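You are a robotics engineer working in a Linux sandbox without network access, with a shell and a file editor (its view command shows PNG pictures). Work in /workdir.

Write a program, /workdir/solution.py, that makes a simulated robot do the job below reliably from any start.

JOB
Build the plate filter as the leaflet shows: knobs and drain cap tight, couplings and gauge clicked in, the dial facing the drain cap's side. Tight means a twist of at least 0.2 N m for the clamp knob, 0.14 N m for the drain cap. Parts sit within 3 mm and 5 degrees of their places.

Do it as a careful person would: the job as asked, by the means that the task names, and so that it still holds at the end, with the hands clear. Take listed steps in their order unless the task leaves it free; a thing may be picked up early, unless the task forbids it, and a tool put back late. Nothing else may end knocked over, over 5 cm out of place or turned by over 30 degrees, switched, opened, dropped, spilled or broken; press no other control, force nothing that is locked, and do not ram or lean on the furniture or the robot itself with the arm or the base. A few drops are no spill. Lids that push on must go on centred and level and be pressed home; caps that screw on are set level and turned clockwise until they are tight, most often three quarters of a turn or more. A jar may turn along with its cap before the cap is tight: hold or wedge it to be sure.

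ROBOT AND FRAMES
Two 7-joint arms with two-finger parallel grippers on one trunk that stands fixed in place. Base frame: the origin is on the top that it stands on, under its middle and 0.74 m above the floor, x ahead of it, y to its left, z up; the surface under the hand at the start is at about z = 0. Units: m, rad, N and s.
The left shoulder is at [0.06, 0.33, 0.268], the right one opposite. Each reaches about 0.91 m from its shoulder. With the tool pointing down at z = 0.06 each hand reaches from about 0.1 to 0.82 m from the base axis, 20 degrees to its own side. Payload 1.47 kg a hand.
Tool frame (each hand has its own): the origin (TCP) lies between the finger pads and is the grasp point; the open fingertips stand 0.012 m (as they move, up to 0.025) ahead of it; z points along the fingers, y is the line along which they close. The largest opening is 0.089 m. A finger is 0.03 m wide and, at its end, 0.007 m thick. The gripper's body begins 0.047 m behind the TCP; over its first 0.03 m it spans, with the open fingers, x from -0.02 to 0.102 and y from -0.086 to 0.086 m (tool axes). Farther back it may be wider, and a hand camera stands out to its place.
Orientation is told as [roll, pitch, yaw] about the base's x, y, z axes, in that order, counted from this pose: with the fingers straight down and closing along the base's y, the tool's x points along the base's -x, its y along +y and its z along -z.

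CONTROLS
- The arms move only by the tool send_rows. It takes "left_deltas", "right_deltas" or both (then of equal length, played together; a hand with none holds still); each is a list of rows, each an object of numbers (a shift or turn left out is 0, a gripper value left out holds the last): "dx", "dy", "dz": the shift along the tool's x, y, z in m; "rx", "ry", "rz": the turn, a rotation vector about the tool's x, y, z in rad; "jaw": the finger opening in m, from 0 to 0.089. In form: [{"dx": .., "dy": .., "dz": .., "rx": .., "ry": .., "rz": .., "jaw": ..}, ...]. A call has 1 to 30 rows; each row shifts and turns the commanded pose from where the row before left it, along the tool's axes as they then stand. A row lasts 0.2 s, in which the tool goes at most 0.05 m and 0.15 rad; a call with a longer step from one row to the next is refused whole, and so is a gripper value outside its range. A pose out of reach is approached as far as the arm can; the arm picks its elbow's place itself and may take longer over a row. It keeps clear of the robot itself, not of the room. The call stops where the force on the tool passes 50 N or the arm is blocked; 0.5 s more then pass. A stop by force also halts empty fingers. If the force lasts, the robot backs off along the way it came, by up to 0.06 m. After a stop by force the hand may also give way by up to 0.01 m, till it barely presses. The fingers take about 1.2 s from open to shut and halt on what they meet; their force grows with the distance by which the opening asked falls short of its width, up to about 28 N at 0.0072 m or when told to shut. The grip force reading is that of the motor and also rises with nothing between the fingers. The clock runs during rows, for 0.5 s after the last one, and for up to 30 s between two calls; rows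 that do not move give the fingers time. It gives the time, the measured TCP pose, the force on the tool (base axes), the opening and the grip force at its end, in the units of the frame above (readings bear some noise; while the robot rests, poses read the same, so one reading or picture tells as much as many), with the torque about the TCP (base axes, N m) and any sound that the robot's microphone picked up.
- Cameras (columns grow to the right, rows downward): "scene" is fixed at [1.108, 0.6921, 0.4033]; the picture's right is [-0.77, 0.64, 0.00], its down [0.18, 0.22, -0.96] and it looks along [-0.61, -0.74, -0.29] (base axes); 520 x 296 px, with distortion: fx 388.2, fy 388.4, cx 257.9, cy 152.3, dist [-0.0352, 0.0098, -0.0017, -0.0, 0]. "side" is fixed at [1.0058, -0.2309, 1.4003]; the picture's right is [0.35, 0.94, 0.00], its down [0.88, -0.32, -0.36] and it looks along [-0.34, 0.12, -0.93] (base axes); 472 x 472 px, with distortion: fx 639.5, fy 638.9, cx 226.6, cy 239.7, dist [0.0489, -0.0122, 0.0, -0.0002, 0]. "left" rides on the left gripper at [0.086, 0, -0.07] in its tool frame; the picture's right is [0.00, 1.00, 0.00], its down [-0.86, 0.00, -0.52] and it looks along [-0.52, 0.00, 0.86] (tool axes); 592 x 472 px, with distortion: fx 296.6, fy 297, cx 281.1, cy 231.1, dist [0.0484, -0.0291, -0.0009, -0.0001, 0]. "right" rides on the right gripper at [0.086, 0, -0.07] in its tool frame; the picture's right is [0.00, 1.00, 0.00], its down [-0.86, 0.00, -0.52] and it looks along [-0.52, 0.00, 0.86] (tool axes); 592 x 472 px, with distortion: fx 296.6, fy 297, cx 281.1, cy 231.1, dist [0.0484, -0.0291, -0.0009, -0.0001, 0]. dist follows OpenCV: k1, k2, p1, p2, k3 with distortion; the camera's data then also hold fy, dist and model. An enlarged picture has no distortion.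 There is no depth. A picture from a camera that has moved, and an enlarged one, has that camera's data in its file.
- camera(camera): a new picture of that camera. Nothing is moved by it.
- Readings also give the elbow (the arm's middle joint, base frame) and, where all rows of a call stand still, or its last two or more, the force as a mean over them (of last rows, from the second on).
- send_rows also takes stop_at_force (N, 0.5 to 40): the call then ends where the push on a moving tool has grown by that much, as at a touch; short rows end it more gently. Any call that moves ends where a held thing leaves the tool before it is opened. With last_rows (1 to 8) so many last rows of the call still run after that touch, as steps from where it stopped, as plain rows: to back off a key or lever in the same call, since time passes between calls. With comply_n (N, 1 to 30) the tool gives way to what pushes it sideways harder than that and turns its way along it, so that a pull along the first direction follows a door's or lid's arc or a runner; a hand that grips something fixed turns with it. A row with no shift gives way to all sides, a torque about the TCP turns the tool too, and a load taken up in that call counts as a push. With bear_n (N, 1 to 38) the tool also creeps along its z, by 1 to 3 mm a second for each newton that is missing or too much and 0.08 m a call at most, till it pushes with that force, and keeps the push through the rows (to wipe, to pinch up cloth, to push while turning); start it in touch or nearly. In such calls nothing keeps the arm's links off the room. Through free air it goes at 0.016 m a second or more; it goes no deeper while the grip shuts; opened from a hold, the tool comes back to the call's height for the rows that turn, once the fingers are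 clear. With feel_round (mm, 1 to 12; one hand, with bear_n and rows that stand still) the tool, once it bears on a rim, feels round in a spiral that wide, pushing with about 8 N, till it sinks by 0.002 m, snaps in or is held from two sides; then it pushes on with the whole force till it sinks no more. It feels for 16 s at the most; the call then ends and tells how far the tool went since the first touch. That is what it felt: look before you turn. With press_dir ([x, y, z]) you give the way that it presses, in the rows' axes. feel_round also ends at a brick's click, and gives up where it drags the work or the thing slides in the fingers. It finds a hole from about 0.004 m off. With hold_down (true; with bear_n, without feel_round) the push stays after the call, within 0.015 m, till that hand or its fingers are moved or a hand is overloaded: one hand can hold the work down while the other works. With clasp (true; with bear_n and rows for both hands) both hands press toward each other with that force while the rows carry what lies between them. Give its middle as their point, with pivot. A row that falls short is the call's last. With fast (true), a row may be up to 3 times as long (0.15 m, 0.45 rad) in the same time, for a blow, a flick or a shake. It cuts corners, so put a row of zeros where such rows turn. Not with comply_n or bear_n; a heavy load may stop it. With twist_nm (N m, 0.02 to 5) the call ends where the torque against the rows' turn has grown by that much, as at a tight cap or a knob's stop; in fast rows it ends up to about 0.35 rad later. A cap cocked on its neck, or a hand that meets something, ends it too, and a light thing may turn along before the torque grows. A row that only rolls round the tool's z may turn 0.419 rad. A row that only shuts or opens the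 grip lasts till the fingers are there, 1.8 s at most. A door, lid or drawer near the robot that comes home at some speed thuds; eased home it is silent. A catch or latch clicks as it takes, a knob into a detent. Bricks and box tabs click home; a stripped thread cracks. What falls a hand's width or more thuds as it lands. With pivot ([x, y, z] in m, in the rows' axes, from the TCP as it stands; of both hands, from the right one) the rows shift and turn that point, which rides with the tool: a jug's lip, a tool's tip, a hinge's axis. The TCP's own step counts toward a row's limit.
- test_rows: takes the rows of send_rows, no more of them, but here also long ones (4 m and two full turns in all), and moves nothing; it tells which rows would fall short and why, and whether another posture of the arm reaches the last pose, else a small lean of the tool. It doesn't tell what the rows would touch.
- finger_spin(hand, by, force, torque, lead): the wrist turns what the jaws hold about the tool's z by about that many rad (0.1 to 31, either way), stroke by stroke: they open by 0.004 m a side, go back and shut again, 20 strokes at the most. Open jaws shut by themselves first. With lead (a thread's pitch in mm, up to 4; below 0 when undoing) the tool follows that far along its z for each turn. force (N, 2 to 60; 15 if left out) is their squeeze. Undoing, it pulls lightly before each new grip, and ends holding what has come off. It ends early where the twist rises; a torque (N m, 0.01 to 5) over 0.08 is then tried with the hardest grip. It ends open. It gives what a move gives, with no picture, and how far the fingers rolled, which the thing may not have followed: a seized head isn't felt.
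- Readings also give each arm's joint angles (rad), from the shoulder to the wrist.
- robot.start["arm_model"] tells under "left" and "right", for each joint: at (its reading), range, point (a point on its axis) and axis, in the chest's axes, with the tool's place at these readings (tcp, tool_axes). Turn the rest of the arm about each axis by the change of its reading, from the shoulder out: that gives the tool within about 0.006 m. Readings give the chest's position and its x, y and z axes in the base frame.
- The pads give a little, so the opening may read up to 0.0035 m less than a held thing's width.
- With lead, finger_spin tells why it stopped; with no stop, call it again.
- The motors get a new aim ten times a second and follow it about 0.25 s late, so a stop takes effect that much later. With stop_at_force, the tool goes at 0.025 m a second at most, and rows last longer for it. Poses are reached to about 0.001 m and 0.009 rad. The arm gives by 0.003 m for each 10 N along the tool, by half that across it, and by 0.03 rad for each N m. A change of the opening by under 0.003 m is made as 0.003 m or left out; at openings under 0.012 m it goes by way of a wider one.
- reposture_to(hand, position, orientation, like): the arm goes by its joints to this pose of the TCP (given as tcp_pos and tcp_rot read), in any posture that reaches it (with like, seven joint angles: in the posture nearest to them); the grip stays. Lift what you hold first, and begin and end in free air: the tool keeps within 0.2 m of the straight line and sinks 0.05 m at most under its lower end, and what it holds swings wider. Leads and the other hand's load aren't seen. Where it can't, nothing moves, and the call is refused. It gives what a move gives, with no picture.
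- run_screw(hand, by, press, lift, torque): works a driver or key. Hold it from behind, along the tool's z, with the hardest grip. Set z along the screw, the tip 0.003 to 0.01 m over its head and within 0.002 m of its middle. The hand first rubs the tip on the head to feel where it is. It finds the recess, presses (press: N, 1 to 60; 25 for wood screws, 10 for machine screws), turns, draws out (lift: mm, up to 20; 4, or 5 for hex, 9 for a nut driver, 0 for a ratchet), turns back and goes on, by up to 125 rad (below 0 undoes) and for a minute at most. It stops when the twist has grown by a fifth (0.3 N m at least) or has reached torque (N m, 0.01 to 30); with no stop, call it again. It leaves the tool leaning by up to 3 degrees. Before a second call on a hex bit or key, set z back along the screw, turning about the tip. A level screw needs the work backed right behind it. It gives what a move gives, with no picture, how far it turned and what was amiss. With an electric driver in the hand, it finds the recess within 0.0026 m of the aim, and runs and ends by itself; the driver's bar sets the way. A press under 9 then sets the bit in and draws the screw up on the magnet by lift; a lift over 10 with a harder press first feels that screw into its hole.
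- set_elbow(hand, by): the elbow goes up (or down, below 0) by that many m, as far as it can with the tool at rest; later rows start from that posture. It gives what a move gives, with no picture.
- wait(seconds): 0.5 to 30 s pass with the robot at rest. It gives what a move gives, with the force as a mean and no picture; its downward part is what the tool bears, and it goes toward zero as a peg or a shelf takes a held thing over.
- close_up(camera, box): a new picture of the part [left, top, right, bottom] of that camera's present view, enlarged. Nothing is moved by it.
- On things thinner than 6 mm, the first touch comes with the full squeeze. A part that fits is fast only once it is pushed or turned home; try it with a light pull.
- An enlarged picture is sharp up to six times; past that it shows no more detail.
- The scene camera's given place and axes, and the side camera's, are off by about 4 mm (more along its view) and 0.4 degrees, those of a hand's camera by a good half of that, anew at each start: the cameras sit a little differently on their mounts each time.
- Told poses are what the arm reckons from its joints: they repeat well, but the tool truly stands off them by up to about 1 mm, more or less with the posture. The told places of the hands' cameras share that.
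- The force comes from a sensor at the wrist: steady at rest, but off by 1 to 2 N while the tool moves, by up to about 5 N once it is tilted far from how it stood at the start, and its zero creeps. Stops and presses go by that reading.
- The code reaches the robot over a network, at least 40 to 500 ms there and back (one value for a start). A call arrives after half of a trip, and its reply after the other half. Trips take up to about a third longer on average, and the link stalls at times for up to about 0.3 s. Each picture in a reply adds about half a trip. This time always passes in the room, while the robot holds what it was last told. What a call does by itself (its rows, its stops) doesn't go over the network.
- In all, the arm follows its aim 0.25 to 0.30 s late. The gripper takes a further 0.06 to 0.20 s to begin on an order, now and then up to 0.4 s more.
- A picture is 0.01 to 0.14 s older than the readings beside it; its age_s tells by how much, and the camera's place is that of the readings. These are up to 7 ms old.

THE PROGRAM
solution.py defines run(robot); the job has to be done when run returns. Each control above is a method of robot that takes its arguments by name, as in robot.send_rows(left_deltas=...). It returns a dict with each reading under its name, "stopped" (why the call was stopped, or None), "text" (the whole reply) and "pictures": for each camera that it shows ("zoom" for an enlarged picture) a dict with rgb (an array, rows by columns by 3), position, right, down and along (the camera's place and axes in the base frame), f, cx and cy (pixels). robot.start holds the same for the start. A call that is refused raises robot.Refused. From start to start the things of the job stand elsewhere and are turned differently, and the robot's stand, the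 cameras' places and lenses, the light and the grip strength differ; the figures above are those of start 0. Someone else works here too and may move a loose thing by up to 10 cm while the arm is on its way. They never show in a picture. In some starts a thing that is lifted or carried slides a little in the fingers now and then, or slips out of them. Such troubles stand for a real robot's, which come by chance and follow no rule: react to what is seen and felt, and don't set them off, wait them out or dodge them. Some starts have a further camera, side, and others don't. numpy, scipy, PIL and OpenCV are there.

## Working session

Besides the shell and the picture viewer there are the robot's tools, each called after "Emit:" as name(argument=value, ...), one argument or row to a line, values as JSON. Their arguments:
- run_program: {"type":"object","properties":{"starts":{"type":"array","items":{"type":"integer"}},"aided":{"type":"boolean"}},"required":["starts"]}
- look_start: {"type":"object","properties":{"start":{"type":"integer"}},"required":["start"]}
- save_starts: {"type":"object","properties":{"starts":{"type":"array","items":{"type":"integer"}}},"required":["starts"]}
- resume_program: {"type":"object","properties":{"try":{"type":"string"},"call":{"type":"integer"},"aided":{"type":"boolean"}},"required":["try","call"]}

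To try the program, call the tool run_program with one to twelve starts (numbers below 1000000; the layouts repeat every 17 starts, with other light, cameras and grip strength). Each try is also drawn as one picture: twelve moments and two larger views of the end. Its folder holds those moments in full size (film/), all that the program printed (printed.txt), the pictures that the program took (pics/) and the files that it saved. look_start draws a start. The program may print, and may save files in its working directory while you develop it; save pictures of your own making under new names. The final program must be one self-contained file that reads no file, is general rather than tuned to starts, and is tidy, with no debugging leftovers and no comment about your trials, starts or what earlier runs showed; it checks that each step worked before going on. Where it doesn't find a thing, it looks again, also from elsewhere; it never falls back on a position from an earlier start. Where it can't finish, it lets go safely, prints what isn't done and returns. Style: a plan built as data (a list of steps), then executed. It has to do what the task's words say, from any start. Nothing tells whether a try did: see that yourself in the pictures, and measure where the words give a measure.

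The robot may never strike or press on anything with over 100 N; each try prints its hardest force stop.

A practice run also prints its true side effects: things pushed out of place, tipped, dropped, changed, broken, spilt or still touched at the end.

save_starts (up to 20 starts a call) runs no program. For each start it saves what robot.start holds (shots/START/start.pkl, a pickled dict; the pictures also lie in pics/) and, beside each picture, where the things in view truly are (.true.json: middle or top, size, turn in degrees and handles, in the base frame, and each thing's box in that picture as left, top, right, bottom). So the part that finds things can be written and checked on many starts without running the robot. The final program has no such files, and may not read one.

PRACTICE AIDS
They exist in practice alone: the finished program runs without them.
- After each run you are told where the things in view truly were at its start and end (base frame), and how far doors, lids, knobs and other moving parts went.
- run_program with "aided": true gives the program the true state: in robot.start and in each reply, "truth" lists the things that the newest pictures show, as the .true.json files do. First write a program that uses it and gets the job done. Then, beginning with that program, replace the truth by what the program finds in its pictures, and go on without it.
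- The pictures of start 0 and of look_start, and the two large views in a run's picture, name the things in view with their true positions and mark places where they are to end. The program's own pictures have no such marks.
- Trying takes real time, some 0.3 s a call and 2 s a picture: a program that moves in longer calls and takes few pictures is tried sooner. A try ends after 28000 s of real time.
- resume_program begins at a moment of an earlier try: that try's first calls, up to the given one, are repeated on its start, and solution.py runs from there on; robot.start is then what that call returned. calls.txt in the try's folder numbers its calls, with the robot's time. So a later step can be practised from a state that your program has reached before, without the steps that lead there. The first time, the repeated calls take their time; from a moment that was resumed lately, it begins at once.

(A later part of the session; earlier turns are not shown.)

Emit:
run_program(
  starts=[1,2,3,5,6,7,9,10,11,12,13,14],
  aided=true,
)

```text
start 1: the program ran to its end; ended at 1859 s after 1037 calls; force stops 1, the hardest at 50 N; side effects: none; picture: runs/034_start1/film.png
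truly, at the start (base frame, m): feed plate middle [0.535, -0.22, 0.021], turned 90.0 degrees; coarse pad middle [0.645, 0.28, 0.019], turned 90.0 degrees; drain plate middle [0.635, -0.365, 0.021], turned 90.0 degrees; coarse pad middle [0.565, 0.12, 0.019], turned 90.0 degrees; feed plate middle [0.435, -0.365, 0.021], turned 90.0 degrees; fine pad middle [0.645, 0.12, 0.019], turned 90.0 degrees; drain plate middle [0.635, -0.22, 0.021], turned 90.0 degrees; fine pad middle [0.565, 0.2, 0.019], turned 90.0 degrees; feed plate middle [0.535, -0.365, 0.021], turned 90.0 degrees; fine pad middle [0.645, 0.2, 0.019], turned 90.0 degrees; filter head middle [0.428, -0.234, 0.029], turned 151.0 degrees; clamp knob middle [0.627, 0.028, 0.023], turned 26.0 degrees; clamp knob middle [0.435, 0.165, 0.02], turned -38.0 degrees; inlet coupling middle [0.412, -0.063, 0.018], turned -119.0 degrees; outlet coupling middle [0.381, 0.172, 0.018], turned -171.0 degrees; drain cap middle [0.573, 0.304, 0.017], turned -39.0 degrees
truly, at the end (base frame, m): feed plate middle [0.5, -0.029, 0.071], turned 90.0 degrees; coarse pad middle [0.5, -0.029, 0.063], turned -119.0 degrees; drain plate middle [0.5, -0.03, 0.057], turned 90.0 degrees; coarse pad middle [0.501, -0.03, 0.049], turned 0.0 degrees; feed plate middle [0.5, -0.03, 0.099], turned 90.0 degrees; fine pad middle [0.499, -0.03, 0.105], turned 0.0 degrees; drain plate middle [0.5, -0.029, 0.085], turned 90.0 degrees; fine pad middle [0.5, -0.03, 0.077], turned -1.0 degrees; feed plate middle [0.5, -0.03, 0.044], turned 90.0 degrees; fine pad middle [0.5, -0.029, 0.091], turned 106.0 degrees; filter head middle [0.5, -0.03, 0.122], turned 90.0 degrees; clamp knob middle [0.5, -0.072, 0.136], turned -113.0 degrees;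 clamp knob middle [0.5, 0.012, 0.136], turned -84.0 degrees; inlet coupling middle [0.566, -0.092, 0.055], turned -66.0 degrees; outlet coupling middle [0.566, 0.032, 0.055], turned -139.0 degrees; drain cap middle [0.566, -0.03, 0.038], turned -36.0 degrees
DONE

start 2: the program ran to its end; ended at 1401 s after 972 calls; force stops 1, the hardest at 50 N; side effects: none; picture: runs/034_start2/film.png
truly, at the start (base frame, m): feed plate middle [0.485, -0.17, 0.021], turned 90.0 degrees; coarse pad middle [0.595, 0.33, 0.019], turned 90.0 degrees; drain plate middle [0.585, -0.315, 0.021], turned 90.0 degrees; coarse pad middle [0.515, 0.17, 0.019], turned 90.0 degrees; feed plate middle [0.385, -0.315, 0.021], turned 90.0 degrees; fine pad middle [0.595, 0.17, 0.019], turned 90.0 degrees; drain plate middle [0.585, -0.17, 0.021], turned 90.0 degrees; fine pad middle [0.515, 0.25, 0.019], turned 90.0 degrees; feed plate middle [0.485, -0.315, 0.021], turned 90.0 degrees; fine pad middle [0.595, 0.25, 0.019], turned 90.0 degrees; filter head middle [0.339, -0.195, 0.026], turned -90.0 degrees; clamp knob middle [0.593, 0.114, 0.023], turned 156.0 degrees; clamp knob middle [0.325, -0.002, 0.023], turned 15.0 degrees; inlet coupling middle [0.379, 0.124, 0.018], turned 97.0 degrees; outlet coupling middle [0.405, 0.264, 0.018], turned 94.0 degrees; drain cap middle [0.479, 0.336, 0.017], turned -80.0 degrees
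truly, at the end (base frame, m): feed plate middle [0.45, 0.02, 0.071], turned 90.0 degrees; coarse pad middle [0.45, 0.02, 0.063], turned -120.0 degrees; drain plate middle [0.45, 0.02, 0.057], turned 90.0 degrees; coarse pad middle [0.45, 0.02, 0.049], turned 0.0 degrees; feed plate middle [0.45, 0.02, 0.099], turned 90.0 degrees; fine pad middle [0.449, 0.021, 0.105], turned -119.0 degrees; drain plate middle [0.45, 0.02, 0.085], turned 90.0 degrees; fine pad middle [0.45, 0.02, 0.077], turned 106.0 degrees; feed plate middle [0.45, 0.02, 0.044], turned 90.0 degrees; fine pad middle [0.45, 0.021, 0.091], turned 0.0 degrees; filter head middle [0.45, 0.02, 0.122], turned -90.0 degrees; clamp knob middle [0.45, 0.062, 0.136], turned 47.0 degrees; clamp knob middle [0.45, -0.022, 0.137], turned -94.0 degrees; inlet coupling middle [0.515, -0.042, 0.055], turned -48.0 degrees; outlet coupling middle [0.516, 0.082, 0.055], turned 93.0 degrees; drain cap middle [0.516, 0.02, 0.038], turned -79.0 degrees
DONE

start 3: the program ran to its end; ended at 1629 s after 1005 calls; force stops 0; side effects: none; picture: runs/034_start3/film.png
truly, at the start (base frame, m): feed plate middle [0.535, -0.17, 0.021], turned 90.0 degrees; coarse pad middle [0.645, 0.33, 0.019], turned 90.0 degrees; drain plate middle [0.635, -0.315, 0.021], turned 90.0 degrees; coarse pad middle [0.565, 0.17, 0.019], turned 90.0 degrees; feed plate middle [0.435, -0.315, 0.021], turned 90.0 degrees; fine pad middle [0.645, 0.17, 0.019], turned 90.0 degrees; drain plate middle [0.635, -0.17, 0.021], turned 90.0 degrees; fine pad middle [0.565, 0.25, 0.019], turned 90.0 degrees; feed plate middle [0.535, -0.315, 0.021], turned 90.0 degrees; fine pad middle [0.645, 0.25, 0.019], turned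 90.0 degrees; filter head middle [0.425, -0.187, 0.03], turned -77.0 degrees; clamp knob middle [0.385, 0.09, 0.023], turned 133.0 degrees; clamp knob middle [0.459, 0.157, 0.023], turned -118.0 degrees; inlet coupling middle [0.613, 0.061, 0.018], turned -110.0 degrees; outlet coupling middle [0.719, 0.226, 0.01], turned 52.0 degrees; drain cap middle [0.514, 0.386, 0.017], turned -110.0 degrees
truly, at the end (base frame, m): feed plate middle [0.5, 0.019, 0.071], turned 90.0 degrees; coarse pad middle [0.5, 0.021, 0.063], turned -117.0 degrees; drain plate middle [0.501, 0.021, 0.057], turned 90.0 degrees; coarse pad middle [0.5, 0.02, 0.049], turned 0.0 degrees; feed plate middle [0.501, 0.02, 0.099], turned 90.0 degrees; fine pad middle [0.5, 0.02, 0.091], turned 91.0 degrees; drain plate middle [0.501, 0.02, 0.085], turned 90.0 degrees; fine pad middle [0.501, 0.02, 0.077], turned 11.0 degrees; feed plate middle [0.501, 0.021, 0.044], turned 90.0 degrees; fine pad middle [0.5, 0.02, 0.104], turned -120.0 degrees; filter head middle [0.5, 0.02, 0.122], turned -90.0 degrees; clamp knob middle [0.5, -0.022, 0.136], turned -12.0 degrees; clamp knob middle [0.5, 0.062, 0.136], turned 111.0 degrees; inlet coupling middle [0.566, -0.042, 0.055], turned -89.0 degrees; outlet coupling middle [0.566, 0.082, 0.055], turned -159.0 degrees; drain cap middle [0.566, 0.02, 0.038], turned -109.0 degrees
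layer 4: fine pad in its plate: the fine pad slipped out of the fingers
DONE

start 5: the program ran to its end; ended at 1441 s after 1041 calls; force stops 0; side effects: none; picture: runs/034_start5/film.png
truly, at the start (base frame, m): feed plate middle [0.535, -0.27, 0.021], turned 90.0 degrees; coarse pad middle [0.645, 0.23, 0.019], turned 90.0 degrees; drain plate middle [0.635, -0.415, 0.021], turned 90.0 degrees; coarse pad middle [0.565, 0.07, 0.019], turned 90.0 degrees; feed plate middle [0.435, -0.415, 0.021], turned 90.0 degrees; fine pad middle [0.645, 0.07, 0.019], turned 90.0 degrees; drain plate middle [0.635, -0.27, 0.021], turned 90.0 degrees; fine pad middle [0.565, 0.15, 0.019], turned 90.0 degrees; feed plate middle [0.535, -0.415, 0.021], turned 90.0 degrees; fine pad middle [0.645, 0.15, 0.019], turned 90.0 degrees; filter head middle [0.435, -0.27, 0.03], turned 90.0 degrees; clamp knob middle [0.382, -0.012, 0.023], turned 55.0 degrees; clamp knob middle [0.697, 0.059, 0.023], turned 170.0 degrees; inlet coupling middle [0.621, -0.018, 0.018], turned 6.0 degrees; outlet coupling middle [0.505, 0.097, 0.018], turned -169.0 degrees; drain cap middle [0.568, 0.276, 0.017], turned 69.0 degrees
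truly, at the end (base frame, m): feed plate middle [0.501, -0.08, 0.044], turned 90.0 degrees; coarse pad middle [0.5, -0.081, 0.063], turned 76.0 degrees; drain plate middle [0.5, -0.08, 0.085], turned 90.0 degrees; coarse pad middle [0.501, -0.081, 0.049], turned 0.0 degrees; feed plate middle [0.5, -0.08, 0.099], turned 90.0 degrees; fine pad middle [0.501, -0.08, 0.105], turned 47.0 degrees; drain plate middle [0.5, -0.08, 0.057], turned 90.0 degrees; fine pad middle [0.501, -0.08, 0.077], turned 63.0 degrees; feed plate middle [0.501, -0.08, 0.071], turned 90.0 degrees; fine pad middle [0.501, -0.08, 0.091], turned 106.0 degrees; filter head middle [0.5, -0.08, 0.122], turned 90.0 degrees; clamp knob middle [0.5, -0.122, 0.136], turned -67.0 degrees; clamp knob middle [0.5, -0.038, 0.136], turned 37.0 degrees; inlet coupling middle [0.566, -0.142, 0.055], turned -65.0 degrees; outlet coupling middle [0.566, -0.018, 0.055], turned 97.0 degrees; drain cap middle [0.566, -0.08, 0.038], turned 136.0 degrees
layer 3: fine pad in its plate: the fine pad slipped out of the fingers
DONE

start 6: the program ran to its end; ended at 1465 s after 1044 calls; force stops 0; side effects: none; picture: runs/034_start6/film.png
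truly, at the start (base frame, m): feed plate middle [0.535, -0.27, 0.021], turned 90.0 degrees; coarse pad middle [0.645, 0.23, 0.019], turned 90.0 degrees; drain plate middle [0.635, -0.415, 0.021], turned 90.0 degrees; coarse pad middle [0.565, 0.07, 0.019], turned 90.0 degrees; feed plate middle [0.435, -0.415, 0.021], turned 90.0 degrees; fine pad middle [0.645, 0.07, 0.019], turned 90.0 degrees; drain plate middle [0.635, -0.27, 0.021], turned 90.0 degrees; fine pad middle [0.565, 0.15, 0.019], turned 90.0 degrees; feed plate middle [0.535, -0.415, 0.021], turned 90.0 degrees; fine pad middle [0.645, 0.15, 0.019], turned 90.0 degrees; filter head middle [0.422, -0.286, 0.03], turned -111.0 degrees; clamp knob middle [0.697, 0.045, 0.023], turned -99.0 degrees; clamp knob middle [0.432, 0.042, 0.023], turned -122.0 degrees; inlet coupling middle [0.696, 0.162, 0.018], turned -133.0 degrees; outlet coupling middle [0.476, 0.119, 0.018], turned -132.0 degrees; drain cap middle [0.47, 0.209, 0.017], turned 86.0 degrees
truly, at the end (base frame, m): feed plate middle [0.5, -0.079, 0.044], turned 90.0 degrees; coarse pad middle [0.5, -0.081, 0.063], turned 94.0 degrees; drain plate middle [0.499, -0.08, 0.085], turned 90.0 degrees; coarse pad middle [0.5, -0.08, 0.049], turned 0.0 degrees; feed plate middle [0.499, -0.08, 0.099], turned 90.0 degrees; fine pad middle [0.499, -0.08, 0.091], turned 0.0 degrees; drain plate middle [0.5, -0.08, 0.057], turned 90.0 degrees; fine pad middle [0.499, -0.08, 0.105], turned -173.0 degrees; feed plate middle [0.499, -0.08, 0.071], turned 90.0 degrees; fine pad middle [0.5, -0.08, 0.077], turned 36.0 degrees; filter head middle [0.499, -0.079, 0.122], turned -90.0 degrees; clamp knob middle [0.499, -0.038, 0.136], turned 161.0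 degrees; clamp knob middle [0.499, -0.122, 0.137], turned 90.0 degrees; inlet coupling middle [0.565, -0.142, 0.055], turned 25.0 degrees; outlet coupling middle [0.565, -0.018, 0.055], turned 96.0 degrees; drain cap middle [0.565, -0.08, 0.038], turned 134.0 degrees
layer 3: fine pad in its plate: the fingers missed the fine pad
layer 3: fine pad in its plate: the fine pad slipped out of the fingers
DONE

start 7: the program ran to its end; ended at 1480 s after 1021 calls; force stops 0; side effects: none; picture: runs/034_start7/film.png
truly, at the start (base frame, m): feed plate middle [0.535, -0.27, 0.021], turned 90.0 degrees; coarse pad middle [0.645, 0.23, 0.019], turned 90.0 degrees; drain plate middle [0.635, -0.415, 0.021], turned 90.0 degrees; coarse pad middle [0.565, 0.07, 0.019], turned 90.0 degrees; feed plate middle [0.435, -0.415, 0.021], turned 90.0 degrees; fine pad middle [0.645, 0.07, 0.019], turned 90.0 degrees; drain plate middle [0.635, -0.27, 0.021], turned 90.0 degrees; fine pad middle [0.565, 0.15, 0.019], turned 90.0 degrees; feed plate middle [0.535, -0.415, 0.021], turned 90.0 degrees; fine pad middle [0.645, 0.15, 0.019], turned 90.0 degrees; filter head middle [0.396, -0.232, 0.027], turned 92.0 degrees; clamp knob middle [0.623, -0.116, 0.023], turned -2.0 degrees; clamp knob middle [0.422, -0.037, 0.023], turned -14.0 degrees; inlet coupling middle [0.441, 0.068, 0.018], turned 78.0 degrees; outlet coupling middle [0.646, 0.018, 0.018], turned 172.0 degrees; drain cap middle [0.709, 0.187, 0.013], turned -62.0 degrees
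truly, at the end (base frame, m): feed plate middle [0.5, -0.081, 0.044], turned 90.0 degrees; coarse pad middle [0.5, -0.08, 0.063], turned 160.0 degrees; drain plate middle [0.499, -0.08, 0.085], turned 90.0 degrees; coarse pad middle [0.499, -0.08, 0.049], turned 78.0 degrees; feed plate middle [0.499, -0.08, 0.099], turned 90.0 degrees; fine pad middle [0.499, -0.08, 0.105], turned -46.0 degrees; drain plate middle [0.5, -0.081, 0.057], turned 90.0 degrees; fine pad middle [0.499, -0.08, 0.077], turned 60.0 degrees; feed plate middle [0.5, -0.081, 0.071], turned 90.0 degrees; fine pad middle [0.499, -0.08, 0.091], turned 61.0 degrees; filter head middle [0.499, -0.081, 0.122], turned 90.0 degrees; clamp knob middle [0.499, -0.038, 0.136], turned -66.0 degrees; clamp knob middle [0.499, -0.122, 0.136], turned -160.0 degrees; inlet coupling middle [0.565, -0.142, 0.055], turned -90.0 degrees; outlet coupling middle [0.565, -0.018, 0.055], turned 131.0 degrees; drain cap middle [0.565, -0.08, 0.038], turned 167.0 degrees
dial toward the drain cap's side: something is in the fingers' way
dial toward the drain cap's side: something is in the fingers' way
dial toward the drain cap's side: something is in the fingers' way
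dial toward the drain cap's side: something is in the fingers' way

start 9: the program ran to its end; ended at 1582 s after 972 calls; force stops 0; side effects: none; picture: runs/034_start9/film.png
truly, at the start (base frame, m): feed plate middle [0.535, -0.27, 0.021], turned 90.0 degrees; coarse pad middle [0.645, 0.23, 0.019], turned 90.0 degrees; drain plate middle [0.635, -0.415, 0.021], turned 90.0 degrees; coarse pad middle [0.565, 0.07, 0.019], turned 90.0 degrees; feed plate middle [0.435, -0.415, 0.021], turned 90.0 degrees; fine pad middle [0.645, 0.07, 0.019], turned 90.0 degrees; drain plate middle [0.635, -0.27, 0.021], turned 90.0 degrees; fine pad middle [0.565, 0.15, 0.019], turned 90.0 degrees; feed plate middle [0.535, -0.415, 0.021], turned 90.0 degrees; fine pad middle [0.645, 0.15, 0.019], turned 90.0 degrees; filter head middle [0.412, -0.262, 0.03], turned -47.0 degrees; clamp knob middle [0.379, 0.078, 0.023], turned -34.0 degrees; clamp knob middle [0.665, -0.069, 0.023], turned 79.0 degrees; inlet coupling middle [0.634, 0.01, 0.018], turned 143.0 degrees; outlet coupling middle [0.708, 0.003, 0.011], turned 42.0 degrees; drain cap middle [0.569, 0.282, 0.017], turned 124.0 degrees
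truly, at the end (base frame, m): feed plate middle [0.5, -0.081, 0.044], turned 90.0 degrees; coarse pad middle [0.501, -0.08, 0.063], turned 61.0 degrees; drain plate middle [0.5, -0.081, 0.085], turned 90.0 degrees; coarse pad middle [0.5, -0.081, 0.049], turned -104.0 degrees; feed plate middle [0.5, -0.081, 0.099], turned 90.0 degrees; fine pad middle [0.5, -0.081, 0.105], turned 105.0 degrees; drain plate middle [0.501, -0.08, 0.057], turned 90.0 degrees; fine pad middle [0.5, -0.081, 0.077], turned 0.0 degrees; feed plate middle [0.5, -0.081, 0.071], turned 90.0 degrees; fine pad middle [0.499, -0.081, 0.091], turned 61.0 degrees; filter head middle [0.5, -0.081, 0.122], turned -90.0 degrees; clamp knob middle [0.5, -0.123, 0.137], turned -116.0 degrees; clamp knob middle [0.5, -0.039, 0.136], turned 57.0 degrees; inlet coupling middle [0.566, -0.143, 0.055], turned 48.0 degrees; outlet coupling middle [0.566, -0.019, 0.055], turned 128.0 degrees; drain cap middle [0.566, -0.081, 0.038], turned -162.0 degrees
DONE

start 10: the program ran to its end; ended at 1943 s after 1132 calls; force stops 0; side effects: none; picture: runs/034_start10/film.png
truly, at the start (base frame, m): feed plate middle [0.535, -0.27, 0.021], turned 90.0 degrees; coarse pad middle [0.645, 0.23, 0.019], turned 90.0 degrees; drain plate middle [0.635, -0.415, 0.021], turned 90.0 degrees; coarse pad middle [0.565, 0.07, 0.019], turned 90.0 degrees; feed plate middle [0.435, -0.415, 0.021], turned 90.0 degrees; fine pad middle [0.645, 0.07, 0.019], turned 90.0 degrees; drain plate middle [0.635, -0.27, 0.021], turned 90.0 degrees; fine pad middle [0.565, 0.15, 0.019], turned 90.0 degrees; feed plate middle [0.535, -0.415, 0.021], turned 90.0 degrees; fine pad middle [0.645, 0.15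, 0.019], turned 90.0 degrees; filter head middle [0.435, -0.239, 0.03], turned -63.0 degrees; clamp knob middle [0.435, 0.071, 0.023], turned -67.0 degrees; clamp knob middle [0.315, 0.164, 0.015], turned 3.0 degrees; inlet coupling middle [0.635, -0.062, 0.018], turned -100.0 degrees; outlet coupling middle [0.394, -0.061, 0.018], turned 82.0 degrees; drain cap middle [0.549, 0.211, 0.017], turned -91.0 degrees
truly, at the end (base frame, m): feed plate middle [0.501, -0.08, 0.044], turned 90.0 degrees; coarse pad middle [0.5, -0.08, 0.063], turned -135.0 degrees; drain plate middle [0.501, -0.08, 0.085], turned 90.0 degrees; coarse pad middle [0.501, -0.081, 0.049], turned 3.0 degrees; feed plate middle [0.5, -0.08, 0.099], turned -90.0 degrees; fine pad middle [0.5, -0.08, 0.105], turned 31.0 degrees; drain plate middle [0.501, -0.08, 0.057], turned 90.0 degrees; fine pad middle [0.5, -0.08, 0.077], turned -10.0 degrees; feed plate middle [0.501, -0.08, 0.071], turned 90.0 degrees; fine pad middle [0.501, -0.08, 0.091], turned -131.0 degrees; filter head middle [0.5, -0.079, 0.122], turned -90.0 degrees; clamp knob middle [0.5, -0.038, 0.136], turned 168.0 degrees; clamp knob middle [0.5, -0.122, 0.136], turned -45.0 degrees; inlet coupling middle [0.566, -0.142, 0.055], turned -65.0 degrees; outlet coupling middle [0.566, -0.018, 0.055], turned 87.0 degrees; drain cap middle [0.566, -0.08, 0.038], turned -16.0 degrees
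layer 1: coarse pad in its plate: the fingers missed the coarse pad
layer 3: feed plate on the rods: the feed plate slipped out of the fingers
layer 4: drain plate on the rods: the drain plate slipped out of the fingers
layer 4: fine pad in its plate: the fine pad slipped out of the fingers
layer 5: feed plate on the rods: the feed plate slipped out of the fingers
knobs tight: the knob is not on its rod
dial toward the drain cap's side: something is in the fingers' way
dial toward the drain cap's side: something is in the fingers' way
dial toward the drain cap's side: something is in the fingers' way
dial toward the drain cap's side: something is in the fingers' way

start 11: the program ran to its end; ended at 1282 s after 951 calls; force stops 0; side effects: none; picture: runs/034_start11/film.png
truly, at the start (base frame, m): feed plate middle [0.535, -0.27, 0.021], turned 90.0 degrees; coarse pad middle [0.645, 0.23, 0.019], turned 90.0 degrees; drain plate middle [0.635, -0.415, 0.021], turned 90.0 degrees; coarse pad middle [0.565, 0.07, 0.019], turned 90.0 degrees; feed plate middle [0.435, -0.415, 0.021], turned 90.0 degrees; fine pad middle [0.645, 0.07, 0.019], turned 90.0 degrees; drain plate middle [0.635, -0.27, 0.021], turned 90.0 degrees; fine pad middle [0.565, 0.15, 0.019], turned 90.0 degrees; feed plate middle [0.535, -0.415, 0.021], turned 90.0 degrees; fine pad middle [0.645, 0.15, 0.019], turned 90.0 degrees; filter head middle [0.398, -0.214, 0.027], turned 93.0 degrees; clamp knob middle [0.432, -0.117, 0.023], turned 4.0 degrees; clamp knob middle [0.665, -0.028, 0.023], turned 7.0 degrees; inlet coupling middle [0.644, -0.087, 0.018], turned -16.0 degrees; outlet coupling middle [0.381, 0.045, 0.018], turned -155.0 degrees; drain cap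 middle [0.531, 0.206, 0.017], turned 126.0 degrees
truly, at the end (base frame, m): feed plate middle [0.5, -0.08, 0.044], turned 90.0 degrees; coarse pad middle [0.5, -0.08, 0.063], turned 91.0 degrees; drain plate middle [0.5, -0.081, 0.085], turned 90.0 degrees; coarse pad middle [0.5, -0.081, 0.049], turned -103.0 degrees; feed plate middle [0.5, -0.081, 0.099], turned 90.0 degrees; fine pad middle [0.5, -0.082, 0.104], turned 0.0 degrees; drain plate middle [0.5, -0.081, 0.057], turned 90.0 degrees; fine pad middle [0.5, -0.08, 0.077], turned 76.0 degrees; feed plate middle [0.5, -0.081, 0.071], turned 90.0 degrees; fine pad middle [0.501, -0.082, 0.091], turned 15.0 degrees; filter head middle [0.5, -0.08, 0.122], turned 90.0 degrees; clamp knob middle [0.5, -0.122, 0.136], turned 52.0 degrees; clamp knob middle [0.5, -0.038, 0.136], turned -69.0 degrees; inlet coupling middle [0.554, -0.107, 0.038], turned 28.0 degrees; outlet coupling middle [0.382, 0.041, 0.018], turned -74.0 degrees; drain cap middle [0.566, -0.081, 0.038], turned 126.0 degrees
red coupling clicked in: the red coupling did not stay in its seat
red coupling clicked in: no red coupling is to be seen

start 12: the program ran to its end; ended at 1618 s after 976 calls; force stops 0; side effects: none; picture: runs/034_start12/film.png
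truly, at the start (base frame, m): feed plate middle [0.535, -0.07, 0.021], turned 90.0 degrees; coarse pad middle [0.645, 0.43, 0.019], turned 90.0 degrees; drain plate middle [0.635, -0.215, 0.021], turned 90.0 degrees; coarse pad middle [0.565, 0.27, 0.019], turned 90.0 degrees; feed plate middle [0.435, -0.215, 0.021], turned 90.0 degrees; fine pad middle [0.645, 0.27, 0.019], turned 90.0 degrees; drain plate middle [0.635, -0.07, 0.021], turned 90.0 degrees; fine pad middle [0.565, 0.35, 0.019], turned 90.0 degrees; feed plate middle [0.535, -0.215, 0.021], turned 90.0 degrees; fine pad middle [0.645, 0.35, 0.019], turned 90.0 degrees; filter head middle [0.398, -0.02, 0.027], turned -76.0 degrees; clamp knob middle [0.378, 0.107, 0.023], turned -170.0 degrees; clamp knob middle [0.681, 0.191, 0.023], turned 163.0 degrees; inlet coupling middle [0.434, 0.248, 0.018], turned -87.0 degrees; outlet coupling middle [0.636, 0.157, 0.018], turned -71.0 degrees; drain cap middle [0.519, 0.416, 0.017], turned 12.0 degrees
truly, at the end (base frame, m): feed plate middle [0.5, 0.121, 0.044], turned 90.0 degrees; coarse pad middle [0.5, 0.121, 0.063], turned 150.0 degrees; drain plate middle [0.5, 0.12, 0.057], turned 90.0 degrees; coarse pad middle [0.5, 0.12, 0.049], turned 76.0 degrees; feed plate middle [0.499, 0.12, 0.099], turned 90.0 degrees; fine pad middle [0.5, 0.121, 0.105], turned 164.0 degrees; drain plate middle [0.5, 0.12, 0.085], turned 90.0 degrees; fine pad middle [0.5, 0.121, 0.077], turned 164.0 degrees; feed plate middle [0.5, 0.12, 0.071], turned 90.0 degrees; fine pad middle [0.5, 0.121, 0.091], turned 149.0 degrees; filter head middle [0.5, 0.12, 0.122], turned -90.0 degrees; clamp knob middle [0.5, 0.079, 0.137], turned 90.0 degrees; clamp knob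 middle [0.5, 0.163, 0.136], turned 67.0 degrees; inlet coupling middle [0.566, 0.059, 0.055], turned -46.0 degrees; outlet coupling middle [0.565, 0.183, 0.055], turned 96.0 degrees; drain cap middle [0.566, 0.121, 0.038], turned 86.0 degrees
DONE

start 13: the program ran to its end; ended at 1561 s after 1068 calls; force stops 0; side effects: none; picture: runs/034_start13/film.png
truly, at the start (base frame, m): feed plate middle [0.535, -0.27, 0.021], turned 90.0 degrees; coarse pad middle [0.645, 0.23, 0.019], turned 90.0 degrees; drain plate middle [0.635, -0.415, 0.021], turned 90.0 degrees; coarse pad middle [0.565, 0.07, 0.019], turned 90.0 degrees; feed plate middle [0.435, -0.415, 0.021], turned 90.0 degrees; fine pad middle [0.645, 0.07, 0.019], turned 90.0 degrees; drain plate middle [0.635, -0.27, 0.021], turned 90.0 degrees; fine pad middle [0.565, 0.15, 0.019], turned 90.0 degrees; feed plate middle [0.535, -0.415, 0.021], turned 90.0 degrees; fine pad middle [0.645, 0.15, 0.019], turned 90.0 degrees; filter head middle [0.43, -0.308, 0.028], turned 8.0 degrees; clamp knob middle [0.681, -0.083, 0.023], turned 128.0 degrees; clamp knob middle [0.488, 0.079, 0.023], turned 48.0 degrees; inlet coupling middle [0.391, -0.094, 0.018], turned 59.0 degrees; outlet coupling middle [0.625, -0.013, 0.018], turned 15.0 degrees; drain cap middle [0.531, 0.205, 0.017], turned 162.0 degrees
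truly, at the end (base frame, m): feed plate middle [0.5, -0.08, 0.044], turned 90.0 degrees; coarse pad middle [0.499, -0.08, 0.063], turned 61.0 degrees; drain plate middle [0.499, -0.08, 0.085], turned 90.0 degrees; coarse pad middle [0.499, -0.081, 0.049], turned 77.0 degrees; feed plate middle [0.499, -0.081, 0.099], turned 90.0 degrees; fine pad middle [0.499, -0.081, 0.105], turned 91.0 degrees; drain plate middle [0.499, -0.08, 0.057], turned 90.0 degrees; fine pad middle [0.499, -0.081, 0.077], turned 62.0 degrees; feed plate middle [0.499, -0.081, 0.071], turned 90.0 degrees; fine pad middle [0.499, -0.081, 0.091], turned -14.0 degrees; filter head middle [0.499, -0.08, 0.122], turned 90.0 degrees; clamp knob middle [0.499, -0.038, 0.136], turned 50.0 degrees; clamp knob middle [0.499, -0.122, 0.136], turned -72.0 degrees; inlet coupling middle [0.565, -0.143, 0.055], turned -103.0 degrees; outlet coupling middle [0.565, -0.018, 0.055], turned 77.0 degrees; drain cap middle [0.565, -0.081, 0.038], turned -122.0 degrees
blue coupling in its port: the left hand did not get to where it was sent
gauge in the head: the gauge slipped out of the fingers
dial toward the drain cap's side: something is in the fingers' way
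dial toward the drain cap's side: something is in the fingers' way
dial toward the drain cap's side: something is in the fingers' way
dial toward the drain cap's side: something is in the fingers' way

start 14: the program ran to its end; ended at 1678 s after 1192 calls; force stops 0; side effects: none; picture: runs/034_start14/film.png
truly, at the start (base frame, m): feed plate middle [0.535, -0.27, 0.021], turned 90.0 degrees; coarse pad middle [0.645, 0.23, 0.019], turned 90.0 degrees; drain plate middle [0.635, -0.415, 0.021], turned 90.0 degrees; coarse pad middle [0.565, 0.07, 0.019], turned 90.0 degrees; feed plate middle [0.435, -0.415, 0.021], turned 90.0 degrees; fine pad middle [0.645, 0.07, 0.019], turned 90.0 degrees; drain plate middle [0.635, -0.27, 0.021], turned 90.0 degrees; fine pad middle [0.565, 0.15, 0.019], turned 90.0 degrees; feed plate middle [0.535, -0.415, 0.021], turned 90.0 degrees; fine pad middle [0.645, 0.15, 0.019], turned 90.0 degrees; filter head middle [0.41, -0.278, 0.028], turned 174.0 degrees; clamp knob middle [0.428, -0.039, 0.023], turned 82.0 degrees; clamp knob middle [0.485, 0.14, 0.023], turned 90.0 degrees; inlet coupling middle [0.725, 0.151, 0.01], turned 2.0 degrees; outlet coupling middle [0.422, 0.014, 0.018], turned -43.0 degrees; drain cap middle [0.515, 0.211, 0.017], turned -78.0 degrees
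truly, at the end (base frame, m): feed plate middle [0.5, -0.08, 0.044], turned 90.0 degrees; coarse pad middle [0.5, -0.08, 0.063], turned 47.0 degrees; drain plate middle [0.5, -0.079, 0.085], turned 90.0 degrees; coarse pad middle [0.5, -0.079, 0.049], turned 178.0 degrees; feed plate middle [0.5, -0.079, 0.099], turned 90.0 degrees; fine pad middle [0.499, -0.08, 0.091], turned -15.0 degrees; drain plate middle [0.5, -0.08, 0.057], turned 90.0 degrees; fine pad middle [0.499, -0.08, 0.077], turned -14.0 degrees; feed plate middle [0.5, -0.079, 0.071], turned 90.0 degrees; fine pad middle [0.499, -0.08, 0.104], turned -15.0 degrees; filter head middle [0.499, -0.079, 0.122], turned 90.0 degrees; clamp knob middle [0.5, -0.038, 0.136], turned -151.0 degrees; clamp knob middle [0.499, -0.122, 0.137], turned -3.0 degrees; inlet coupling middle [0.565, -0.142, 0.055], turned 145.0 degrees; outlet coupling middle [0.566, -0.018, 0.055], turned 89.0 degrees; drain cap middle [0.566, -0.08, 0.038], turned 1.0 degrees
knobs tight: the knob is not on its rod
dial still toward the drain cap's side: something is in the fingers' way
dial still toward the drain cap's side: something is in the fingers' way
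dial still toward the drain cap's side: something is in the fingers' way
DONE
```

```bash
cd /workdir && for s in 7 14; do echo "== $s"; awk '/STEP 21/,0' runs/034_start$s/dbg.txt | cut -c1-230 | head -50; done
```

```text
== 7
 934  1362 1851 === STEP 21 gauge in the head
 934  1362 1851 ROUTE gauge (439.7 250.9 16.9|t89.7 y-269.9) pick l(439.8 304.5 39.9|y-1.568 l-0.343,0.006) c0.10 r1.9 o55 put l(477.2 -84.7 181.3|y-2.886 l0.309,-1.182) c1.06 r1.0 o47 g0.45 cpu0.1
 944  1375 1861 examine gauge 0.71 (439.0 250.1 16.2|t89.9 y-269.8) d [-0.9 -0.7 -0.8] nv 2
 944  1375 1861 examine gauge 0.71 (439.0 250.2 16.2|t89.9 y-269.8) d [-0.1 -3.2  3.5] nv 2
 944  1375 1861 polished gauge 0.71 (439.0 250.1 16.2|t89.9 y-269.8) cpu0.2
 944  1375 1861 ROUTE gauge (439.0 250.1 16.2|t89.9 y-269.8) pick l(438.7 303.9 39.1|y-1.566 l-0.347,-0.001) c0.11 r2.1 o55 put l(477.2 -84.7 181.3|y-2.886 l0.309,-1.182) c1.06 r1.0 o47 g0.45 cpu0.2
 947  1381 1865 send9 {'stop_at_force': 4.5} l(438.1 304.3 39.0|y-1.568 l-0.346,0.004) r2.15 q3 0.1 e0.55 F[0.4 0.3 0.3] T0.01 w54.7 
 948  1383 1867 send1  l(438.1 304.4 39.0|y-1.568 l-0.346,0.004) r2.15 q3 0.1 e0.55 F[0.4 0.3 0.5] T0.01 w39.9 
 954  1392 1877 REPOSTURE trouble_with q3 0.84 
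 958  1398 1883 REPOSTURE trouble_with q3 0.20 
 960  1399 1885 check_load 0.77 (498.3 -79.9 144.3|t0.9 y14.2) d [-0.9 -0.1  0.1] rot [-0.7  0.2 -0.1]
 961  1399 1885 check_base 0.74 (499.2 -80.1 107.6|t0.6 y-1.3) d [ 0.2 -0.4  0.6] rot [ 0.   0.  -1.2]
 965  1402 1889 settled [ 0.08  0.02 -0.16] 0.0055 q3 0.19
 966  1404 1892 send8 {'stop_at_force': 3.5} l(478.0 -85.1 179.3|y-2.913 l0.292,-1.195) r0.80 q3 0.2 e0.51 F[ 1.1 -0.3  2.8] T0.13 w39.9 
 973  1411 1899 sight gauge 0.72 (498.6 -79.9 124.2|t0.3 y11.9) d [-0.3  0.2 -0.5] nv 1
 973  1411 1899 === STEP 22 dial toward the drain cap's side
 975  1413 1901 sight gauge 0.72 (498.7 -79.9 124.2|t0.3 y12.0) d [0. 0. 0.] nv 1
 979  1421 1908 send9 {'stop_at_force': 4.5} l(499.4 -80.4 211.5|y0.205 l0.001,0.005) r-0.95 q3 0.0 e0.51 F[0.2 0.3 0.4] T0.03 w34.6 ['stopped in row 9 (left hand): FORCE']
 980  1422 1911 send3 {'stop_at_force': 4.5} l(498.9 -80.3 211.6|y0.205 l-0.002,0.002) r-0.95 q3 0.0 e0.51 F[0.8 0.1 0.4] T0.02 w33.8 ['stopped in row 3 (left hand): FORCE']
 980  1422 1911 TROUBLE Astray("something is in the fingers' way")
 984  1426 1916 sight gauge 0.60 (498.9 -80.8 124.5|t0.2 y11.2) d [-0.  -0.8  0.3] nv 1
 989  1435 1922 REPOSTURE trouble_with q3 -0.18 
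 991  1438 1926 send9 {'stop_at_force': 4.5} l(499.1 -80.9 211.9|y-2.946 l0.002,0.005) r2.24 q3 -0.2 e0.51 F[0.5 0.5 0.8] T0.03 w33.4 ['stopped in row 9 (left hand): FORCE']
 992  1440 1930 send3 {'stop_at_force': 4.5} l(499.4 -80.7 211.7|y-2.946 l-0.000,0.002) r2.24 q3 -0.2 e0.51 F[0.9 0.  0.3] T0.02 w33.8 ['stopped in row 3 (left hand): FORCE']
 992  1440 1930 TROUBLE Astray("something is in the fingers' way")
 996  1444 1935 sight gauge 0.76 (499.2 -80.5 124.6|t0.1 y10.5) d [0.4 0.2 0.2] nv 1
1008  1462 1950 send9 {'stop_at_force': 4.5} r(499.2 -80.5 212.1|y0.184 l0.003,-0.005) r0.37 q3 0.3 e0.55 F[ 0.4 -0.6  0.9] T0.0 w33.1 ['stopped in row 9 (right hand): FORCE']
1009  1463 1953 send3 {'stop_at_force': 4.5} r(499.6 -80.4 212.0|y0.186 l0.006,-0.005) r0.37 q3 0.3 e0.55 F[ 0.5 -0.7  1.1] T0.01 w33.4 ['stopped in row 3 (right hand): FORCE']
1009  1463 1953 TROUBLE Astray("something is in the fingers' way")
1013  1467 1959 sight gauge 0.63 (498.9 -80.5 124.8|t0.3 y10.9) d [-0.6  0.1  0.2] nv 1
1016  1472 1964 send9 {'stop_at_force': 4.5} r(499.8 -80.3 211.6|y0.191 l-0.001,-0.004) r0.37 q3 0.3 e0.55 F[ 0.8 -0.6  1.2] T0.01 w33.8 ['stopped in row 9 (right hand): FORCE']
1017  1474 1967 send2 {'stop_at_force': 4.5} r(499.6 -80.4 211.7|y0.191 l-0.001,-0.004) r0.37 q3 0.3 e0.55 F[ 0.8 -0.5  1.4] T0.01 w33.8 ['stopped in row 2 (right hand): FORCE']
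1017  1474 1967 TROUBLE Astray("something is in the fingers' way")
1019  1476 1970 GAVE UP
== 14
1102  1569 2161 === STEP 21 gauge in the head
1102  1569 2161 ROUTE gauge (384.2 257.1 16.5|t88.1 y-74.7) pick l(397.3 201.5 40.3|y-1.284 l0.461,0.046) c0.14 r0.3 o55 put l(477.3 -81.4 185.3|y0.007 l0.007,-1.082) c0.44 r-2.0 o47 g0.00 cpu0.1
1110  1576 2167 examine gauge 0.62 (383.9 259.7 17.8|t90.7 y-74.0) d [ 0.4  2.8 -0.7] nv 2
1110  1576 2167 examine gauge 0.62 (383.9 259.7 17.9|t90.7 y-74.0) d [-1.3  7.5 -8. ] nv 2
1110  1576 2167 polished gauge 0.62 (383.9 259.7 17.8|t90.7 y-74.0) cpu0.2
1110  1576 2168 ROUTE gauge (383.9 259.7 17.8|t90.7 y-74.0) pick l(400.1 203.9 39.2|y-1.293 l0.480,0.146) c0.15 r0.5 o55 put l(477.3 -81.4 185.3|y0.007 l0.007,-1.082) c0.44 r-2.0 o47 g0.00 cpu0.1
1112  1580 2171 send9 {'stop_at_force': 4.5} l(400.3 204.6 39.1|y-1.298 l0.480,0.143) r0.43 q3 0.2 e0.54 F[-0.6 -0.3  0.7] T-0.04 w54.8 
1113  1582 2174 send1  l(400.2 204.4 39.3|y-1.298 l0.480,0.143) r0.43 q3 0.2 e0.54 F[-0.8 -0.5  1. ] T-0.04 w39.9 
1119  1593 2186 REPOSTURE trouble_with q3 -0.24 
1122  1596 2190 check_load 0.62 (499.8 -81.1 144.8|t0.3 y1.0) d [-0.7  0.6 -1. ] rot [ 0.2 -0.4  0.6]
1123  1596 2191 check_base 0.61 (498.0 -79.5 108.0|t0.3 y-0.1) d [-2.3  1.1  0. ] rot [-0.   0.  -0.3]
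1129  1599 2196 settled [0.58 0.43 0.19] 0.0078 q3 -0.27
1130  1602 2200 send8 {'stop_at_force': 3.5} l(476.1 -79.7 182.6|y-0.004 l-0.009,-1.075) r-2.26 q3 -0.3 e0.54 F[0.2 1.  1.6] T0.16 w39.9 
1136  1609 2207 sight gauge 0.67 (497.3 -79.6 124.4|t0.7 y2.4) d [-0.1  0.7 -0.5] nv 1
1136  1609 2207 === STEP 22 dial toward the drain cap's side
1138  1610 2209 sight gauge 0.66 (497.5 -79.4 124.0|t0.7 y2.3) d [ 0.1  0.2 -0.3] nv 1
1138  1610 2209 === STEP 23 gauge clicked in
1143  1616 2214 send6 {'stop_at_force': 4.5} l(497.0 -79.7 226.1|y0.033 l0.005,0.000) r-0.78 q3 -0.0 e0.51 F[-0.6 -0.3  0.5] T0.0 w0.0 
1145  1619 2216 send3 {'stop_at_force': 3.5} l(497.3 -79.8 222.5|y0.033 l0.005,0.000) r-0.78 q3 -0.0 e0.51 F[-0.9 -0.1  1. ] T0.0 w0.0 ['stopped in row 3 (left hand): FORCE']
1146  1619 2219  send1  l(497.7 -80.3 222.3|y0.042 l0.002,-0.002) r-0.79 q3 -0.0 e0.51 F[-1.4  0.4  4.8] T0.0 w0.0 
1147  1620 2221  send1  l(498.0 -80.3 222.0|y0.044 l-0.009,-0.000) r-0.78 q3 -0.0 e0.51 F[-1.7  0.8  8.8] T-0.01 w0.0 
1148  1621 2223  send1  l(497.7 -80.1 221.9|y0.035 l-0.004,-0.007) r-0.78 q3 -0.0 e0.51 F[-1.3  0.2 10.8] T0.0 w0.0 
1149  1622 2226  send1  l(497.8 -80.3 221.8|y0.044 l0.002,-0.003) r-0.79 q3 -0.0 e0.51 F[-1.1  0.1 13.9] T0.0 w0.0 
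1150  1623 2228  send1  l(497.4 -79.4 220.8|y0.037 l-0.005,0.002) r-0.78 q3 -0.0 e0.51 F[-0.9  0.5 16.6] T0.03 w0.0 ['heard: snap']
1151  1624 2230 PUSH (True, np.float64(-0.0011687293334453897))
1153  1626 2232 === STEP 24 dial still toward the drain cap's side
1155  1627 2237 sight gauge 0.57 (497.9 -79.4 123.5|t0.5 y2.9) d [1.1 1.1 1.2] nv 1
1158  1632 2241 send9 {'stop_at_force': 4.5} l(497.9 -79.8 211.8|y0.050 l-0.003,-0.002) r-0.79 q3 -0.0 e0.51 F[-0.5  0.1  0.5] T0.0 w33.3 ['stopped in row 8 (left hand): FORCE']
1159  1633 2244 send3 {'stop_at_force': 4.5} l(498.2 -79.6 211.5|y0.048 l-0.003,-0.002) r-0.79 q3 -0.0 e0.51 F[-0.7  1.2  0.7] T0.0 w33.3 ['stopped in row 3 (left hand): FORCE']
1159  1633 2244 TROUBLE Astray("something is in the fingers' way")
1163  1637 2249 sight gauge 0.56 (498.0 -80.1 123.7|t1.2 y2.9) d [ 0.3 -0.2  0.2] nv 1
1167  1646 2257 send9 {'stop_at_force': 4.5} l(497.9 -79.5 211.2|y-3.090 l0.002,0.000) r2.21 q3 0.4 e0.50 F[-0.3  0.8  0.8] T0.0 w33.3 ['stopped in row 9 (left hand): FORCE']
1168  1648 2260 send3 {'stop_at_force': 4.5} l(497.6 -79.8 211.3|y-3.090 l0.002,0.002) r2.21 q3 0.4 e0.50 F[-0.8  1.4  1.1] T0.0 w33.3 ['stopped in row 3 (left hand): FORCE']
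1168  1648 2260 TROUBLE Astray("something is in the fingers' way")
1172  1652 2265 sight gauge 0.73 (498.4 -79.6 123.6|t0.6 y2.8) d [ 0.4 -0.  -0.1] nv 1
1184  1668 2278 send9 {'stop_at_force': 4.5} r(498.0 -78.5 212.1|y0.055 l0.002,-0.002) r0.47 q3 0.0 e0.55 F[1.  0.4 1.4] T-0.03 w33.3 ['stopped in row 9 (right hand): FORCE']
1185  1670 2282 send3 {'stop_at_force': 4.5} r(498.2 -78.5 211.9|y0.055 l0.002,-0.002) r0.47 q3 0.0 e0.55 F[1.  0.7 1.2] T-0.04 w33.7 ['stopped in row 3 (right hand): FORCE']
1185  1670 2282 TROUBLE Astray("something is in the fingers' way")
1189  1674 2288 sight gauge 0.61 (499.6 -78.1 123.7|t0.3 y0.8) d [0.8 1.  0.1] nv 1
1189  1674 2288 === DONE
```

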